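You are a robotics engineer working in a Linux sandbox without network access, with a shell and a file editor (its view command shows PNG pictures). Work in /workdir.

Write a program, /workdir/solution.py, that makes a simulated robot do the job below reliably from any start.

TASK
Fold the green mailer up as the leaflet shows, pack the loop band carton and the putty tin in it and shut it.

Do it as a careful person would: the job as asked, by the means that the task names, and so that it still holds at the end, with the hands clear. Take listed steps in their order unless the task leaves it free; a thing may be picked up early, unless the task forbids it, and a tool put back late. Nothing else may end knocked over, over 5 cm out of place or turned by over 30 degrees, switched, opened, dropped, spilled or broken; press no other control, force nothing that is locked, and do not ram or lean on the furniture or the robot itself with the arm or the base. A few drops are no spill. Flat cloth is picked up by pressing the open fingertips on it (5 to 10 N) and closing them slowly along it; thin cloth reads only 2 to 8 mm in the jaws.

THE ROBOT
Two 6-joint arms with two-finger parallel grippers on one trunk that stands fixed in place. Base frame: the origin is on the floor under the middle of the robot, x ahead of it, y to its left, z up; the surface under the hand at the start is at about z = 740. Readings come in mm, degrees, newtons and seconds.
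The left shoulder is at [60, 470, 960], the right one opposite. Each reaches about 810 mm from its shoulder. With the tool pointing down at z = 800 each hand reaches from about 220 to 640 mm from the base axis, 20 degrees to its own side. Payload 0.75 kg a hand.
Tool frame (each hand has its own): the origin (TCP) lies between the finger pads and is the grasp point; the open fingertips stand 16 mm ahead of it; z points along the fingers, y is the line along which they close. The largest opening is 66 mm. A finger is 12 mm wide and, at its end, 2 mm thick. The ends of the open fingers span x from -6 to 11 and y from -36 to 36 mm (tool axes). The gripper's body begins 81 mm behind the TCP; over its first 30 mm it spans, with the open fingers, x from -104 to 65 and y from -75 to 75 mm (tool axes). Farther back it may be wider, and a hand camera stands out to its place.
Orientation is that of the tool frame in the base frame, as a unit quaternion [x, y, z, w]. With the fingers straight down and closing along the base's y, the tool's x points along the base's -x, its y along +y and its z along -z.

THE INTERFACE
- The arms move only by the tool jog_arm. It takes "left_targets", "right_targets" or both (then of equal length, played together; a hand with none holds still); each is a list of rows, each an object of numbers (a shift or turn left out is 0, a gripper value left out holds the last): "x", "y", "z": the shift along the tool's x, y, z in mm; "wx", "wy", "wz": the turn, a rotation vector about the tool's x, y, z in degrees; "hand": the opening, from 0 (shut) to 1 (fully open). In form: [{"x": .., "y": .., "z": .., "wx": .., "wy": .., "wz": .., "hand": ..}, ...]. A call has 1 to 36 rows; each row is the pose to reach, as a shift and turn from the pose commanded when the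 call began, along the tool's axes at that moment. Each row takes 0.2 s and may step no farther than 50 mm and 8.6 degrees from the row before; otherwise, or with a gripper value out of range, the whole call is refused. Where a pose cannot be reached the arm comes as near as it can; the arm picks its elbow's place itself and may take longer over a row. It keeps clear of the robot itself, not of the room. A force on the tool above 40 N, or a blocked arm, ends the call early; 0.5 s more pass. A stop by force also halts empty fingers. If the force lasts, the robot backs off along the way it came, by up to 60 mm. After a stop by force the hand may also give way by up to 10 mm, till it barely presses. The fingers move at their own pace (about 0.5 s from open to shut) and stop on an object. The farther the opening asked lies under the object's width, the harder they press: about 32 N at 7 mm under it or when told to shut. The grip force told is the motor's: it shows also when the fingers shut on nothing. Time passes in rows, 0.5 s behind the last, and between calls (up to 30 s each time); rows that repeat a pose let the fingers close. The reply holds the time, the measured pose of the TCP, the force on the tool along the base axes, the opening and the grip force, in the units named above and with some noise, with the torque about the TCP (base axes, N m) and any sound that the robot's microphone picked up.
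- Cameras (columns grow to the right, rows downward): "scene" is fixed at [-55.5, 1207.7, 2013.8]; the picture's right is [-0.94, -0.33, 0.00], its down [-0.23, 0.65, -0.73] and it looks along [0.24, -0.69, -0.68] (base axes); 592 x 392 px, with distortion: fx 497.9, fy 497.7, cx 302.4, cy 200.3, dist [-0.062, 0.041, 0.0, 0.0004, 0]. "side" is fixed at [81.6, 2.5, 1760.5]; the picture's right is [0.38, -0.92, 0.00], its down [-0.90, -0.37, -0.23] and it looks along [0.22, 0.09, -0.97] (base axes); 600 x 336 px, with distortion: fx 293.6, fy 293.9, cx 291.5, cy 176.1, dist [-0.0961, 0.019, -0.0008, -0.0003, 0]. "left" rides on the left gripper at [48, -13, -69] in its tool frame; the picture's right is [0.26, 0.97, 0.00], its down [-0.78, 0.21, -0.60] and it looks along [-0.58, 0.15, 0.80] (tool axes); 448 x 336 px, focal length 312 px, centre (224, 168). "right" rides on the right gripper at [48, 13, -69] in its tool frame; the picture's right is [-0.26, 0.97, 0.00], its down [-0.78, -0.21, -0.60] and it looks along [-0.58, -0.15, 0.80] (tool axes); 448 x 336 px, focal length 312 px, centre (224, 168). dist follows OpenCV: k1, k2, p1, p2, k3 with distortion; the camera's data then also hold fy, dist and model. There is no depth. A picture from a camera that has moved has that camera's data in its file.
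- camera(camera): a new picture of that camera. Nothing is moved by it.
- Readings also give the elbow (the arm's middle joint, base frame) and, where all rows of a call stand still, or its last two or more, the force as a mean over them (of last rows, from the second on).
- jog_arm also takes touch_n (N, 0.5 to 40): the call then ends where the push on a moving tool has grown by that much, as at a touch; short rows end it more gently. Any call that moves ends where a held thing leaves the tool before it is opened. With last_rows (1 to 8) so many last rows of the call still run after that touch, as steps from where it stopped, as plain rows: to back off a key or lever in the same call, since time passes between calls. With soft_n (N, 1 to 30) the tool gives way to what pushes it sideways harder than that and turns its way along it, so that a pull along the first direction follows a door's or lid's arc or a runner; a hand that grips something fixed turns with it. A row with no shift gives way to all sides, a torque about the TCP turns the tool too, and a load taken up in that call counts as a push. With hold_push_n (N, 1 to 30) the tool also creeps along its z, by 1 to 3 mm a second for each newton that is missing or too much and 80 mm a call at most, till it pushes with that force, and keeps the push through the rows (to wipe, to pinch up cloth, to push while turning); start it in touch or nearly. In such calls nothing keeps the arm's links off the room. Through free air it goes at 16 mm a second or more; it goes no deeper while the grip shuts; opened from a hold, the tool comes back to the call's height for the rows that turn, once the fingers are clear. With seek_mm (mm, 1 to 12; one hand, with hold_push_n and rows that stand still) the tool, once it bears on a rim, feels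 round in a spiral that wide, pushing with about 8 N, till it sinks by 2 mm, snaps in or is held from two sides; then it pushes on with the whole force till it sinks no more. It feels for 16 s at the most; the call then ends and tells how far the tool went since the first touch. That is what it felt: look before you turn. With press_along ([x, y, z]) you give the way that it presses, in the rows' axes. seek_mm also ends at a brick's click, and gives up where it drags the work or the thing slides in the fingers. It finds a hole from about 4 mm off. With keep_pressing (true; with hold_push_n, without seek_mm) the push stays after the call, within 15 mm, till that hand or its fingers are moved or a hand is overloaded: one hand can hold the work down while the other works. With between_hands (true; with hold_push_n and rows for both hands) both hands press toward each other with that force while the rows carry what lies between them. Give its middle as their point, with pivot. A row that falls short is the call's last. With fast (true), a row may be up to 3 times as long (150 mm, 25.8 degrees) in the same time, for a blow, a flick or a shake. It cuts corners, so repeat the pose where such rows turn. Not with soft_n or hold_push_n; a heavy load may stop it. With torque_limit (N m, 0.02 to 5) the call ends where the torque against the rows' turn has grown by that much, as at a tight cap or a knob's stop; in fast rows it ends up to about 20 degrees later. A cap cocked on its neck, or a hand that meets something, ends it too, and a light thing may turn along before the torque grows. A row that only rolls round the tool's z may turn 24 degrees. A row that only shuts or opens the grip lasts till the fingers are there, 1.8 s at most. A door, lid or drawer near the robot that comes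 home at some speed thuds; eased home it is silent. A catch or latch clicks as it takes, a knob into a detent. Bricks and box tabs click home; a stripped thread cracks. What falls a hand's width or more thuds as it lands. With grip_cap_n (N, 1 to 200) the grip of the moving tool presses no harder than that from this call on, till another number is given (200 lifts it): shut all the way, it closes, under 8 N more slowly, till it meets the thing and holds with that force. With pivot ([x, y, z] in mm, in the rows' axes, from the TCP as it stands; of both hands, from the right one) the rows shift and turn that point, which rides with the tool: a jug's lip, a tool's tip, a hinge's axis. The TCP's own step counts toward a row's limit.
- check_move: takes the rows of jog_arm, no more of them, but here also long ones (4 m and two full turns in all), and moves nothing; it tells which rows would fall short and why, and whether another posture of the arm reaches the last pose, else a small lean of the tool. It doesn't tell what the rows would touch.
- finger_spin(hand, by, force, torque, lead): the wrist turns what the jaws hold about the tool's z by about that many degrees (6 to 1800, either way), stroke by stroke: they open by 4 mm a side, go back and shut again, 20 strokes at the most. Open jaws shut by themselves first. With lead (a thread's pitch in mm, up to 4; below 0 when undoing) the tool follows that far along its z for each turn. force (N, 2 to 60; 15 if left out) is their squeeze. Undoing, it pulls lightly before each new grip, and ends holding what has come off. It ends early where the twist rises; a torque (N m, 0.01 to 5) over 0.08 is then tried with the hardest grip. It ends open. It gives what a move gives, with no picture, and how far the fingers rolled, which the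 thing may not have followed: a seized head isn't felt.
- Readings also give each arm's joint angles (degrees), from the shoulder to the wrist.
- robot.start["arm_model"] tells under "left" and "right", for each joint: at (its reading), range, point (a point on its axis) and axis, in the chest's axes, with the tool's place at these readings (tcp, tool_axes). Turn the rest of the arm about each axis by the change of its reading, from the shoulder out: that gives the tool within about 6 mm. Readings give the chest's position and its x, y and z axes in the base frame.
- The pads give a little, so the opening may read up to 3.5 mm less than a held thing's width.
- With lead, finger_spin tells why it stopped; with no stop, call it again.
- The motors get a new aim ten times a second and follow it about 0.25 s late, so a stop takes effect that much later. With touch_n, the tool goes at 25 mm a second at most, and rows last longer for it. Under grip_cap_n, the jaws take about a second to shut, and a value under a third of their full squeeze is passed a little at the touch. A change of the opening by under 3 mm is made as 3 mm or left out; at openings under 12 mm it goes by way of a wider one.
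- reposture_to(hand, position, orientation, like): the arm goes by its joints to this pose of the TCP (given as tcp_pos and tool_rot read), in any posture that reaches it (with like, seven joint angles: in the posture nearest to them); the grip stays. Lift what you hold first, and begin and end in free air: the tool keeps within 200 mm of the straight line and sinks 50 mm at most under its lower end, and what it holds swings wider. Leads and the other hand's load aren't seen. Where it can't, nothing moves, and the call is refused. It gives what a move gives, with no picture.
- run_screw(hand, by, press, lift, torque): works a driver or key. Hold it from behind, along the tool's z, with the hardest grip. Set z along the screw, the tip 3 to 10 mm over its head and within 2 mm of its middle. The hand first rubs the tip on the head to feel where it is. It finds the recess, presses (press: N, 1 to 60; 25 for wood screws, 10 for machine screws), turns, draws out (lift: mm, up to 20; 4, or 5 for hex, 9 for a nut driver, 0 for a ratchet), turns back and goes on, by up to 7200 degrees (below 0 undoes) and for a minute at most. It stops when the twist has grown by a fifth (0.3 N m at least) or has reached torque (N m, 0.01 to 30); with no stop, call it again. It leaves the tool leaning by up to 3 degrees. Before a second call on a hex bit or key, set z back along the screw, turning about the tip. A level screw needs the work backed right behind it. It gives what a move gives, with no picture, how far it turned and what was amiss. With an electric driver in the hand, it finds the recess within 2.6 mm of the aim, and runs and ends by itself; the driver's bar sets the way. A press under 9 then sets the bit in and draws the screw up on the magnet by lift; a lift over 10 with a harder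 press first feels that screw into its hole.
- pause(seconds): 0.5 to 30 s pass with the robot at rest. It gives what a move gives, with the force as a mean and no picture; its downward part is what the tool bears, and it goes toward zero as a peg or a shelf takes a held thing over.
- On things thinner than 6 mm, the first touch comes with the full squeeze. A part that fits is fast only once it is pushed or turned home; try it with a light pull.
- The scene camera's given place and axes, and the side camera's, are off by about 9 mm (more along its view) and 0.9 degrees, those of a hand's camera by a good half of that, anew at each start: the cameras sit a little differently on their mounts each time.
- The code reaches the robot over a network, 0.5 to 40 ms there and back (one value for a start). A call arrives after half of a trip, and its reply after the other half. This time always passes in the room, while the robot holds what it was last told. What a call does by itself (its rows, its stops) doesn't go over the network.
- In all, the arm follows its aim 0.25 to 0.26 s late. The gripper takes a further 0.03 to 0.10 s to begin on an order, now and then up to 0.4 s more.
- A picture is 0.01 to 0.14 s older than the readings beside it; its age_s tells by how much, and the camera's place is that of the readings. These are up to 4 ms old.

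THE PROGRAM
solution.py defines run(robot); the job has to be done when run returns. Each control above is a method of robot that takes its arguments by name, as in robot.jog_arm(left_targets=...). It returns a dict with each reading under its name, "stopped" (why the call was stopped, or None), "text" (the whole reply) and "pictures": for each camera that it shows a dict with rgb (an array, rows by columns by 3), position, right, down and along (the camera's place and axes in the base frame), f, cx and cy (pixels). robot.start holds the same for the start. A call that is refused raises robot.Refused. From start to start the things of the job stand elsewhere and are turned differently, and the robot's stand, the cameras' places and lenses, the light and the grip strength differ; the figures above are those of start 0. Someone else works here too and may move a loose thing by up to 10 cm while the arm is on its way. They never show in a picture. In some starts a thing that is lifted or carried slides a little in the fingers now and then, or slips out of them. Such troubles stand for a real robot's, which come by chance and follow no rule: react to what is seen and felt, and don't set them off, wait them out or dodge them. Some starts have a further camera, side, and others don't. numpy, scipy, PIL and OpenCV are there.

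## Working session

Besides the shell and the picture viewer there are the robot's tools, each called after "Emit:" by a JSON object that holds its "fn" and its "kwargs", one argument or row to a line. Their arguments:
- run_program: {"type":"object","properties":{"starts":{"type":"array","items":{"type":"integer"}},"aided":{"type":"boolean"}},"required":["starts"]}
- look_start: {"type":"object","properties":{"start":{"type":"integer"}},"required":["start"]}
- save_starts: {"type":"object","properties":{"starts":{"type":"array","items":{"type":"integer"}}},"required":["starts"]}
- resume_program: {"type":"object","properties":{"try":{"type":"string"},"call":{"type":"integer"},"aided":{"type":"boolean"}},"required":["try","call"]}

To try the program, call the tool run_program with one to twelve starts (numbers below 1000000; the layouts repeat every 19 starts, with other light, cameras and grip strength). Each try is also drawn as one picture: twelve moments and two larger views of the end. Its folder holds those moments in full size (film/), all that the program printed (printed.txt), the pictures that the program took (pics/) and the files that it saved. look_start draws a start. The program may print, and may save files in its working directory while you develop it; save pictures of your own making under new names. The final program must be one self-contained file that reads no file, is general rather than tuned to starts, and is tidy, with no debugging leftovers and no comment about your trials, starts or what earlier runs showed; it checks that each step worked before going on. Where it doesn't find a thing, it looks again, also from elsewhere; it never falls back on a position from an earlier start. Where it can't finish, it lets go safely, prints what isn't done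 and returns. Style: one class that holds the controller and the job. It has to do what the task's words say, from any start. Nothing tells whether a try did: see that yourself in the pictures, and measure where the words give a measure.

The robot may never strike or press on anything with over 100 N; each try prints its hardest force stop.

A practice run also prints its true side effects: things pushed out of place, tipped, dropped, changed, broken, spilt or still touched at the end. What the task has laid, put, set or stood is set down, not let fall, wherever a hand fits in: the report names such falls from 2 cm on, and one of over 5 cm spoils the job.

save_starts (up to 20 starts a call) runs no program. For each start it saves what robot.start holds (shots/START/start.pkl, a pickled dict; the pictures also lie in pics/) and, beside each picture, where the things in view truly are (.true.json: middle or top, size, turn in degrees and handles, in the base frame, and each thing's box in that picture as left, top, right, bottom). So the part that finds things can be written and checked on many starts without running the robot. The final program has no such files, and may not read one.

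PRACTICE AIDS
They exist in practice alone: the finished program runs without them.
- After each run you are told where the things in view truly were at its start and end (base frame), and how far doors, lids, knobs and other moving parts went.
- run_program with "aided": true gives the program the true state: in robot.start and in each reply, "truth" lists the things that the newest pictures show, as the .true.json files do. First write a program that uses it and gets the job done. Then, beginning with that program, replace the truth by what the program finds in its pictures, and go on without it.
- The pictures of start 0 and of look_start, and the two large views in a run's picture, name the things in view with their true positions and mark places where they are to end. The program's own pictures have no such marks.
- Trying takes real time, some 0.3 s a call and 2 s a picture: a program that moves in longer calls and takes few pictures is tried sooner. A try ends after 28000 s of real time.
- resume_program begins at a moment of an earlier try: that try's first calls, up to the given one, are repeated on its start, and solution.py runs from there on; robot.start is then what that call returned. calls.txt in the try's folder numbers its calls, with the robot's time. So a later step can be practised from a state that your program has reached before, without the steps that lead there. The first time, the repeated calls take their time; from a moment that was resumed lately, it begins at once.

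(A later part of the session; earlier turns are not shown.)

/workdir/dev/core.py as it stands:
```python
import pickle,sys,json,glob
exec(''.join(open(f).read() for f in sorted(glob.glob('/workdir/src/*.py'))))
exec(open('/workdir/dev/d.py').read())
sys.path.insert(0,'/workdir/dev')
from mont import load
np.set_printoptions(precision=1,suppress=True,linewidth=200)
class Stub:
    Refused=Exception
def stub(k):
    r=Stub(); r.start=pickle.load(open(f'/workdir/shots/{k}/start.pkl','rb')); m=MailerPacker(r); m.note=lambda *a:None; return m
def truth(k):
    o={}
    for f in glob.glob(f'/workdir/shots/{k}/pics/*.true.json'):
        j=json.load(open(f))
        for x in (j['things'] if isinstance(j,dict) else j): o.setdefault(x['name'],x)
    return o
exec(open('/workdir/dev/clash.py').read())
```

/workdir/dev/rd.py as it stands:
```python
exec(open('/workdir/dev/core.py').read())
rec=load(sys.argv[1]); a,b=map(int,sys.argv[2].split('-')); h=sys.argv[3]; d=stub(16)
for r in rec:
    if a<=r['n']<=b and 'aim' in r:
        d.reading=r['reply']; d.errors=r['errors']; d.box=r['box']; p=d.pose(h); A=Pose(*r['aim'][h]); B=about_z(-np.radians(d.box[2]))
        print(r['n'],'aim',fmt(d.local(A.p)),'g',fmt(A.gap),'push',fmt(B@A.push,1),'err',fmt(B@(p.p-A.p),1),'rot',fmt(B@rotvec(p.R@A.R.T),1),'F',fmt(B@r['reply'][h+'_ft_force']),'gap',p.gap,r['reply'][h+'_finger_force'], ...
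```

```bash
cd /workdir; cat src/d_fold.py
```

```text
    # ---------------------------------------------------------------- ways to hold and to fold

    def finger(self, hand, point, slope, heading=0.0, gap=0.0, push=(0, 0, 0), roll=0.0):
        """The pose with the lower fingertip at a point of the mailer's frame.

        The hand comes from its own side, sloping down, turned toward the lid by heading. Its camera
        is on the side of the front wall, unless it is rolled about the fingers.
        """
        level = self.way(sin(heading), -SIDE[hand] * cos(heading), 0)
        fingers, upward = cos(slope) * level - sin(slope) * Z, sin(slope) * level + cos(slope) * Z
        R = tool_axes(fingers, SIDE[hand] * np.cross(Z, -level)) @ turn(SIDE[hand] * roll * Z)
        return Pose(self.at(*point) + upward * gap / 2, R, gap, self.way(*push))

    def carried(self, pose, name, before, after):
        """The pose that a hand takes when the panel that it holds goes from one set of angles to another."""
        (R0, shift0), (R1, shift1) = folded(name, before), folded(name, after)
        frame = about_z(np.radians(self.box[2]))
        return pose._replace(p=self.at(*R1 @ R0.T @ (self.local(pose.p) - shift0) + shift1),
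                             R=frame @ R1 @ R0.T @ frame.T @ pose.R)

    def press(self, **poses):
        """Lowers closed fingers to these poses on the card, and only then adds their push."""
        free = {hand: pose._replace(push=(0, 0, 0)) for hand, pose in poses.items()}
        self.move(**{hand: raised(pose, 8) for hand, pose in free.items()}, speed=100)
        self.move(**{hand: [raised(free[hand], 1), raised(pose, 1)] for hand, pose in poses.items()}, speed=25, rest=1)

    def let_up(self, hands, height=25):
        """Takes the push off fingers before lifting them, so that they drag nothing along."""
        paths = {}
        for hand in hands:
            aim = self.aim[hand]
            free = aim._replace(p=np.append(self.pose(hand).p[:2], aim.p[2]), push=(0, 0, 0))
            self.aim[hand] = free._replace(push=(0, 0, aim.push[2]))
            paths[hand] = [self.aim[hand], free, free, raised(free, height)]
        self.move(**paths, speed=80)

    def slide(self, goal, hands=HANDS):
        """Takes the mailer to another place, with the hands that press on it or hold it."""
        start, aims = self.box.copy(), {hand: self.aim[hand] for hand in hands}
        paths = {hand: [] for hand in hands}
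        for t in np.linspace(0, 1, 7):
            box = start + t * (goal - start)
            R = about_z(np.radians(box[2] - start[2]))
            for hand, aim in aims.items():
                p = np.append(box[:2], TABLE) + R @ (aim.p - np.append(start[:2], TABLE))
                paths[hand].append(aim._replace(p=p, R=R @ aim.R))
        for hand, path in paths.items():
            drags = [unit(b.p - a.p + 1e-9) * TABLE_FRICTION * -a.push[2] for a, b in zip(path, path[1:])]
            paths[hand] = [pose._replace(push=pose.push + drag) for pose, drag in zip(path, drags[:1] + drags)] + path[-1:]
        self.move(**paths, speed=60, spin=15, rest=1)
        self.box = np.array(goal, float)

    def hold(self, hand, holder, force, **others):
        """Puts a hand down on the card to keep it in place, while the other hand gets ready."""
        self.swing(**{hand: raised(holder, 70)}, **others)
        self.press(**{hand: holder._replace(push=-force * Z)})

    def tip(self, hand):
        """Where the lower fingertip is, in the mailer's frame."""
        pose = self.pose(hand)
        return self.local(pose.p - pose.R[:, 1] * np.sign(pose.R[2, 1]) * self.aim[hand].gap / 2)

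    def pry(self, hand, creases, edge, top, roll=0.0):
        """Lifts a flat panel's edge so far that its crease keeps it off the table; tells whether it came along.

        An upright finger is set on the table, slid against the edge and raised a little. That leaves
        a chink under the edge, which the finger, now leaning back, catches for the second lift.
        """
        helper, held = OTHER[hand], self.aim[OTHER[hand]]
        inward = -np.array([*PANELS[creases[-1]].outward, 0.0])
        heading, stand = 90 * inward[0], np.array([*edge, 0.5]) - 4 * inward

        def lifter(point, slope, force=0.0, down=0.0):
            return self.finger(hand, point, slope, heading, OPENING, force * inward - down * Z, roll)

        def meet_edge(slope):
            self.move(**{hand: [lifter(stand + 4 * Z, slope), lifter(stand, slope), lifter(stand, slope, down=2)]},
                      speed=30, rest=1)
            table = self.tip(hand)[2]
            for lift in (-0.5, 0.0, 0.4):
                self.move(**{hand: lifter((*edge, table + lift), slope, 4)}, speed=20, rest=1)
                if (self.tip(hand) - stand) @ inward > 2:
                    break
            return np.append(self.tip(hand)[:2], table)

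        self.move(**{hand: lifter(stand + 8 * Z, 80)}, speed=100)
        touch = meet_edge(80)
        for height in np.arange(3, 7.1):
            self.move(**{hand: lifter(touch + height * Z, 80, 4)}, speed=20)
            if self.tip(hand)[2] > touch[2] + 1 + len(creases):
                break
        self.move(**{hand: [lifter(touch + 2.5 * Z, 80)] * 2 + [lifter(stand + 2.5 * Z, 80)]}, speed=10)
        self.note('chink', height, self.tsum())
        touch = meet_edge(72)
        arc = []
        for bend in np.linspace(0, top, 7):
            R, shift = folded(creases[-1], dict.fromkeys(creases, bend))
            arc.append((touch + R @ [*edge, 0] + shift - [*edge, 0], max(72, 6 + bend * len(creases))))
        forces = np.array([5.5, 5.5, 5.5, 5, 4, 3.5, 3]) * (1.0 if len(creases) == 1 else 0.7)
        self.move(**{hand: [lifter(*stop, force) for stop, force in zip(arc, forces)],
                     helper: held._replace(push=held.push - self.way(*2.5 * inward))}, speed=30, rest=2)
        end, slope = arc[-1]
        overrun = (self.tip(hand) - end) @ inward
        self.note('pry', (touch - stand) @ inward, self.tip(hand) - end, self.tsum())
        away = [(point - 2 * inward, slope) for point, slope in arc[-1:3:-1]]
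        self.move(**{hand: [lifter(*stop) for stop in away] + [lifter(np.append(stand[:2], away[-1][0][2]) - 10 * inward, 72)],
                     helper: held}, speed=30)
        return overrun < 5

    def pry_up(self, *how):
        if not any(self.pry(*how) for _ in range(3)):
            raise Failed('the edge of the card could not be lifted')
        self.note('pried', self.tsum())

    def under(self, name, edge, angles, face, depth):
        """Where a fingertip is when a panel's edge bears on the finger, depth away from the tip.

        face is how steep that side of the finger is; a steeper panel bears on the tip itself.
        """
        R, shift = folded(name, angles)
        outward = np.array([*PANELS[name].outward, 0.0])
        along = R @ outward
        if along @ outward > cos(face) and along[2] >= -0.5:
            along = cos(face) * outward + sin(face) * Z
        return R @ np.array([*edge, 0.0]) + shift - depth * along

    def withdraw(self, **lengths):
        """Draws the hands back along their fingers."""
        self.move(**{hand: self.aim[hand]._replace(p=self.aim[hand].p - length * self.aim[hand].R[:, 2], push=(0, 0, 0))
                     for hand, length in lengths.items()})

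    def pinches(self, hand):
        return 0.5 < self.reading[hand + '_gripper_width'] < 8

    def pinch(self, **poses):
        """Shuts the fingers on the card."""
        self.move(**poses, rest=4)
        if not all(self.pinches(hand) for hand in poses):
            raise Failed('the fingers did not get hold of the card')

    def retreat(self):
        """Sets down what is carried, lets go of the card, draws the hands out and parks them."""
        for hand in HANDS:
            self.anchor(hand)
        if self.load:
            self.put_back()
        for hand in HANDS:
            here = self.aim[hand]
            if self.box is not None and here.p[2] < TABLE + 260 and abs(here.p[1]) < 300:
                self.move(**{hand: here._replace(gap=20.0 if self.pinches(hand) else None)}, rest=3)
                self.withdraw(**{hand: 90})
        self.park()

    # ---------------------------------------------------------------- the steps of the leaflet

    def shift_mailer(self, goal):
        """Slides the mailer with two fingers on its floor; the one that has farther to go presses harder."""
        u, v, slope, heading = (52, 88, 68, -22) if self.angles['back'] < 30 else (-25, 82, 52, 8)
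        poses = {hand: self.finger(hand, (u, v * SIDE[hand], CARD), slope, heading) for hand in HANDS}
        ways = {hand: [*goal[:2], TABLE] + turn(goal[2] * Z) @ self.local(pose.p) - pose.p for hand, pose in poses.items()}
        longest = max(map(np.linalg.norm, ways.values()))
        self.swing(**{hand: raised(pose, 80) for hand, pose in poses.items()})
        self.press(**{hand: pose._replace(push=-(5 + (7 * np.linalg.norm(ways[hand]) + 5 * max(-ways[hand][0], 0)) / longest) * Z)
                      for hand, pose in poses.items()})
        self.slide(goal)
        self.let_up(HANDS, 60)

    def raise_back(self):
        """Takes the lid by a wing and with it bends the back wall far over, so that it stays upright."""
        def grip(back, force=0.0):
            lid = np.interp(back, (0, 90, 160), (0, -3, -10))
            wing = np.interp(back, (0, 20, 50, 91, 125, 147), (42, 35, 20, -3, -16, -30))
            fingers = -(sin(20) * X + cos(20) * Y)
            flat = Pose(self.at(*np.array([212, 140.7, CARD / 2]) + 16 * fingers),
                        tool_axes(self.way(*fingers), self.way(1, 0, 0)), 0.0, self.way(-force * sin(back), 0, force * cos(back)))
            return self.carried(flat, 'left wing', {}, {'left wing': wing, 'back': back, 'lid': lid})

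        def presser(back, force=0.0, off=0.0):
            tip = self.local(self.on('back', (114, -60, -1 - off), {'back': back}))
            return self.finger('right', tip, 65, -30, push=-force * Z)

        start = max(self.angles['back'], 0)
        if start < 5 and self.angles['left wing'] < 12:
            self.hold('right', self.finger('right', (190, -40, CARD), 58, 20), 13,
                      left=self.finger('left', (198, 145, 70), 80, 0, OPENING))
            self.pry_up('left', ['left wing'], (198, 140.7), 45)
            self.let_up(['right'], 70)
        taken = grip(start)
        if start < 5:
            upward = taken.R[:, 1] * np.sign(taken.R[2, 1])
            entry = [Pose(self.at(212 + 0.36 * (v - 140), v, w) + 17 * upward, taken.R, 34.0)
                     for v, w in ((160, 45), (150, 12), (143, 3.5), (132, 4.5))]
        else:
            middle = (taken.p + self.on('left wing', (206, 126, 0), self.angles)) / 2
            entry = [Pose(middle - off * taken.R[:, 2], taken.R, OPENING) for off in (70, 30, 0)]
        self.hold('right', self.finger('right', (-30, -147, CARD), 51, 10), 8, left=entry[0])
        self.move(left=entry[1], speed=80)
        self.move(left=entry[2:] + [taken._replace(gap=34.0)], speed=25)
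        self.pinch(left=taken)
        self.move(left=[grip(back, 1) for back in np.linspace(start, 65, 7)[1:]], speed=60, spin=25)
        self.slide(STATION + (10, 0, 0))
        self.move(left=[grip(back, 2) for back in (80, 95, 110, 125, 145)], speed=60, spin=25)
        if not self.pinches('left'):
            raise Failed('the lid slipped from the fingers')
        self.let_up(['right'], 40)
        self.withdraw(right=60)
        self.move(right=[presser(140, off=90), presser(140, off=15)])
        self.move(right=[presser(140), presser(140, 4)], speed=30)
        self.move(left=[grip(back, 1) for back in (150, 156, 162)],
                  right=[presser(back, 12) for back in (148, 154, 160)], speed=20, rest=2)
        self.note('crushed', self.tsum())
        self.wait(15)
        self.move(left=[grip(back, 1) for back in (156, 148, 140)],
                  right=[presser(156, 4), presser(148), presser(140, off=15)], speed=30)
        self.move(right=presser(140, off=60))
        self.withdraw(right=110)
        self.swing(right=self.park_pose('right'))
        self.move(left=[grip(back) for back in (120, 100, 91)], speed=60, spin=25)
        self.note('back', self.tsum())
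        self.move(left=self.aim['left']._replace(gap=40.0), rest=3)
        self.withdraw(left=60)
        self.angles.update({'back': 90.0, 'left wing': -4.0, 'left back ear': -30.0, 'right back ear': -30.0})

    def raise_front(self):
        """Gets a finger under the front wall and bends it far over, so that it stays upright."""
        def pusher(angle, force=0.0, off=0.0):
            tip = self.under('front', (-124.1, -50), {'front': angle}, 68, 11) - off * X
            slant = np.interp(angle, (40, 90, 155), (80, 105, 165))
            slope, heading = (np.interp(angle, (75, 150), ends) for ends in ((70, 56), (90, 75)))
            return self.finger('left', np.append(tip[:2], max(tip[2], 2.0)), slope, heading, 36,
                               force * np.array([sin(slant), 0, cos(slant)]), 180)

        def sweep(stops, **how):
            self.move(left=[pusher(*stop) for stop in stops], **how,
                      right=[held._replace(push=held.push - pusher(*stop).push * [1, 1, 0]) for stop in stops])

        start, holder = max(15, self.angles['front'] - 5), self.finger('right', (16, -86, CARD), 47)
        if self.angles['front'] < 10:
            self.hold('right', self.finger('right', (-25, -85, CARD), 48), 13,
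                      left=self.finger('left', (-128, -30, 70), 80, 90, OPENING, roll=180))
            self.pry_up('left', ['front'], (-124.1, -30), 45, 180)
            self.let_up(['right'])
            self.press(right=holder._replace(push=-14 * Z))
        else:
            self.hold('right', holder, 14, left=raised(pusher(start, off=12), 70))
        held = self.aim['right']
        self.move(left=pusher(start, off=12), speed=80)
        angles = np.linspace(start, 156, 11)
        sweep([(start, 0)] + list(zip(angles, np.interp(angles, (15, 45, 90, 135, 156), (2, 4, 4.5, 7, 11)))), speed=30, rest=2)
        self.note('crushed', self.tsum())
        self.wait(15)
        sweep([(145, 4), (135, 2), (120, 0), (105, 0), (90, 0)], speed=40)
        self.let_up(['right'], 15)
        self.withdraw(left=60, right=60)
        self.angles.update({'front': 88.0, 'left front ear': -12.0, 'right front ear': -12.0})

    def right_back(self, hand):
        """Pushes the lid from behind till the back wall is upright again."""
        def pusher(back, off=0.0, out=0.0):
            tip = self.on('flap', (262, (60 + out) * SIDE[hand], -5 - off), {**self.angles, 'back': back})
            return self.finger(hand, self.local(tip), 25, -15)

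        now = self.angles['back']
        self.swing(**{hand: pusher(now, 30, 110)})
        self.move(**{hand: [pusher(now, 30), pusher(now), pusher(87.5)]}, speed=60, rest=2)
        self.note('righted', self.tsum())
        self.move(**{hand: [pusher(now, 30), pusher(now, 30, 130)]}, speed=100)
        self.angles['back'] = 87.0

    def fold_ear(self, hand, end, angle):
        """Sweeps an ear of the standing front or back wall in, this far, and lets it spring back."""
        name, side = f'{hand} {end} ear', SIDE[hand]
        outward = 1 if end == 'back' else -1

        def pusher(bend, off=0.0, force=0.0):
            angles = {**self.angles, name: bend}
            R = folded(name, angles)[0]
            heading = np.interp(bend, (-40, 0, 60), (-26, -20, 20)) if end == 'back' else 20
            pose = self.finger(hand, (0, 0, 0), 42, heading, push=force * R[:, 2])
            normal = self.way(*R[:, 2])
            reach = 5 * abs(normal @ pose.R[:, 0]) + 2 * abs(normal @ pose.R[:, 1])
            return pose._replace(p=self.on(name, (76 * outward, 138 * side, -reach - off), angles))

        now = self.angles[name]
        ready = pusher(now, 16)
        wide = ready._replace(p=ready.p - 70 * ready.R[:, 2] + self.way(0, 60 * side, 0))
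        self.swing(**{hand: wide})
        self.move(**{hand: [ready._replace(p=ready.p - 50 * ready.R[:, 2]), ready]}, speed=100)
        self.move(**{hand: [pusher(bend, force=max(bend, 0) / 120) for bend in np.linspace(now, angle, 13)]}, speed=50)
        self.wait(10)
        self.note('held', self.tsum())
        self.move(**{hand: [pusher(bend) for bend in np.linspace(angle, 60, 5)]}, speed=60)
        self.withdraw(**{hand: 90})
        self.angles[name] = 0.58 * angle

    def clamp_pose(self, hand, angle, gap, back=0.0, push=(0, 0, 0)):
        pose = self.finger(hand, (-61.5, 58 * SIDE[hand], 50), 50, roll=90, push=push)
        pose = self.carried(pose, 'front', {'front': 90}, {'front': angle})
        return pose._replace(p=pose.p - back * pose.R[:, 2], gap=gap)

    def clamp(self, hand):
        """Takes the front wall by its top, stands it upright and presses the mailer down with it."""
        now = self.angles['front']
        self.swing(**{hand: self.clamp_pose(hand, now, 30, 80)})
        self.move(**{hand: self.clamp_pose(hand, now, 30)}, speed=80)
        self.pinch(**{hand: self.clamp_pose(hand, now, 0)})
        self.move(**{hand: self.clamp_pose(hand, 87, 0)}, speed=30)
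        if np.abs(self.box - STATION).max() > 6:
            self.slide(STATION, [hand])
        self.move(**{hand: self.clamp_pose(hand, 87, 0, push=(0, 0, -12))}, rest=2)
        self.angles['front'] = 87

    def unclamp(self, hand):
        here = self.pose(hand)
        self.move(**{hand: [here._replace(gap=0.0)] * 2 + [here._replace(gap=30.0)]}, rest=3)
        self.withdraw(**{hand: 80})

    def roller(self, hand, wall, roll, slope, tilt, force=0.0, astride=0.0, off=0.0):
        """The pose with the inner fingertip on the lining, when the wall and the two creases of its top stand so.

        With astride, the other finger stands outside the wall, that far from its top.
        """
        side, name = SIDE[hand], hand + ' lining'
        rim = min(0.7 * roll, 92)
        angles = {hand + ' wall': wall, hand + ' rim': rim, name: roll - rim}
        depth = np.interp(wall + roll, (0, 70, 195, 240), (8, 20, 18, 13))
        tip = self.under(name, (0, 228.5 * side), angles, slope + 22, depth)
        tip += off * np.array([0, side * sin(max(wall + roll, 90)), -cos(max(wall + roll, 90))])
        R = turn(-tilt * Y) @ turn((slope - 90) * side * X) @ tool_axes(-Z, -X)
        gap = 0.0
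        if astride:
            gap = min(OPENING, ([tip[0] - (66 - tip[2]) * np.tan(np.radians(tilt)), (99.8 + astride) * side, 66] - tip) @ R[:, 1] * side)
        R = turn(self.box[2] * Z) @ R
        return Pose(self.at(*tip[:2], max(tip[2], 3.0)) + side * R[:, 1] * gap / 2, R, gap,
                    self.way(*force * folded(name, angles)[0][:, 2]))

    def fold_side(self, hand):
        """Stands a side wall up and rolls its lining in, starting from wherever they stand."""
        side, creases = SIDE[hand], [hand + part for part in (' wall', ' rim', ' lining')]
        wall, roll = self.angles[creases[0]], self.angles[creases[1]] + self.angles[creases[2]]
        if wall > 80:
            roll = 90
        if wall < 10:
            self.swing(**{hand: self.finger(hand, (-10, 232 * side, 70), 80, 0, OPENING)})
            self.pry_up(hand, creases, (-10, 228.5 * side), 27)
        path = [(4, 8, 45, 0, 0)] + LIFT_PATH
        if wall >= 10:
            path = [(wall - 4, roll, *state[2:]) for state in path if state[0] <= wall][-1:] + [
                (state[0], max(state[1], roll), *state[2:]) for state in path if state[0] > wall]
            self.swing(**{hand: raised(self.roller(hand, *path[0][:4], off=25), 60)})
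        self.move(**{hand: self.roller(hand, *path[0][:4], off=15)}, speed=80)
        self.move(**{hand: [self.roller(hand, *state) for state in path]}, speed=30)
        self.tuck_side(hand)

    def tuck_side(self, hand):
        """Turns the lining down, squeezes its foot over the slots and leans the pinch, which drives the tabs in."""
        def pinch(slope):
            pose = self.roller(hand, 90, 180, slope, 28, astride=1)
            return pose._replace(p=pose.p + (3 - 0.45 * (slope - 105)) * Z, gap=0.0)

        self.move(**{hand: [self.roller(hand, *state) for state in TUCK_PATH]}, speed=30)
        self.note('rolled', self.tsum())
        self.move(**{hand: [pinch(105)._replace(gap=26.0), pinch(105)]}, rest=4, speed=20)
        self.note('pinched', self.tsum())
        for slope in (111, 117):
            self.move(**{hand: pinch(slope)}, rest=2, spin=12)
            self.note('leaned', self.clicks, self.tsum())
            if self.clicks >= 2:
                break
        self.move(**{hand: self.aim[hand]._replace(gap=40.0)}, rest=3)
        self.move(**{hand: self.aim[hand]._replace(p=self.aim[hand].p + self.way(-35, 0, 80))})
        self.angles.update({hand + part: 90.0 for part in (' wall', ' rim', ' lining', ' front ear', ' back ear')})

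    def seat_rim(self, hand):
        """Presses a rolled side home."""
        self.hold(hand, self.finger(hand, (-5, 90.5 * SIDE[hand], 68), 75, 90, roll=180), 29)
        self.note('seated', self.clicks, self.tip(hand), self.tsum())
        self.let_up([hand], 50)
```

```bash
cd /workdir; cat dev/h.py dev/job.py | head -150; ls runs/067_start15; python3 dev/rd.py 67:15 305-308 left
```

```text
TN={'front':'FW','back':'BW','lid':'L','flap':'TF'}
for _h in HANDS:
    for _a,_b in (('front ear','FE'),('back ear','BE'),('wall','OW'),('rim','WT'),('lining','IW'),('wing','LW')): TN[_h+' '+_a]=_h[0].upper()+_b
def sync(d):
    d.shot('side'); d.note('sync',d.tbox-d.box,d.tsum()); d.box=d.tbox.copy(); d.angles={k:d.ta.get(v,0.) for k,v in TN.items()}
def wait(d,s): d.reading=d.robot.pause(seconds=s); d.note('waited',d.tsum())
def _located(s,ranges,share):
    s.tsum(); off=s.__dict__.get('off',0)
    s.note('LOC',fmt(s.box),'d',fmt(s.box-s.tbox-off,1) if s.tbox is not None else '','sh',share,' '.join(f"{TN[k]}={s.angles[k]:.0f}({s.ta.get(TN[k],0):.0f})" for k in s.angles if k in ranges or abs(s.angles[k]-s.ta.get(TN[k],0))>5))
Dev.located=_located
def start(d,run,name):
    d.clicks=0; d.restore(run,name); d.loud=False
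    if not isinstance(d.__dict__.get('angles'),dict) or 'front' not in d.angles: d.angles=dict.fromkeys(TN,0.)
_mr=MailerPacker.motor_rows
def _motor_rows(s,hand,poses):
    worst=min((min(g for g in card_gap(s,p,s.angles) if g[1]!='finger') for p in poses[::2]+poses[-1:]))
    hh=min(hand_gap(p,s.aim[OTHER[hand]]) for p in poses[-1:])
    if worst[0]<2 and s.loud: s.note('  CLASH',hand,*worst)
    return _mr(s,hand,poses)


_ts=Dev.tsum
def _tsum(s):
    t=_ts(s); return ' '.join(w for w in t.split() if ':' not in w or abs(float(w.split(':')[1]))>2)
Dev.tsum=_tsum
def _tsum2(s):
    t=_ts(s); return ' '.join(w for w in t.split() if ':' not in w or w.split(':')[0] not in s.__dict__.get('hide',()) and abs(float(w.split(':')[1]))>2)
Dev.tsum=_tsum2
def _titem(s,item):
    for x in s.truth or []:
        if x['name']==item.name: return 'T '+fmt(x['centre'])+' y%d t%d'%(x['yaw'],x.get('tilt',0))
    return ''
Dev.titem=_titem
NAMES='cal aside back front ears right left packed shut end'.split()
def main(d):
    d.hide=(); first=0
    if RESUME: start(d,*RESUME); first=NAMES.index(RESUME[1])+1
    for name,(_,step) in list(zip(NAMES,d.stages()))[first:]:
        d.tag=name
        try: step()
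        except Failed as t:
            d.note('GAVE UP',t); d.give_up(); return
        d.snap(name)
        if name=='cal': d.tsum(); d.off=0 if d.tbox is None else d.box-d.tbox
        if name==STOP: break
calls.txt
film
film.png
log.txt
pics
printed.txt
rec.pkl
snap_aside.pkl
snap_back.pkl
snap_cal.pkl
snap_ears.pkl
snap_front.pkl
snap_left.pkl
snap_right.pkl
solution.py
305 aim -281,381,267 g 66 push 0.0,0.0,0.0 err 1.2,-2.3,1.7 rot -0.4,-0.0,-0.1 F 3,-6,2 gap 65.9 0.0  []
308 aim -190,334,96 g 66 push 0.0,0.0,0.0 err -0.5,0.7,-0.8 rot 0.1,0.1,0.1 F -2,1,-5 gap 65.9 0.0  []
```

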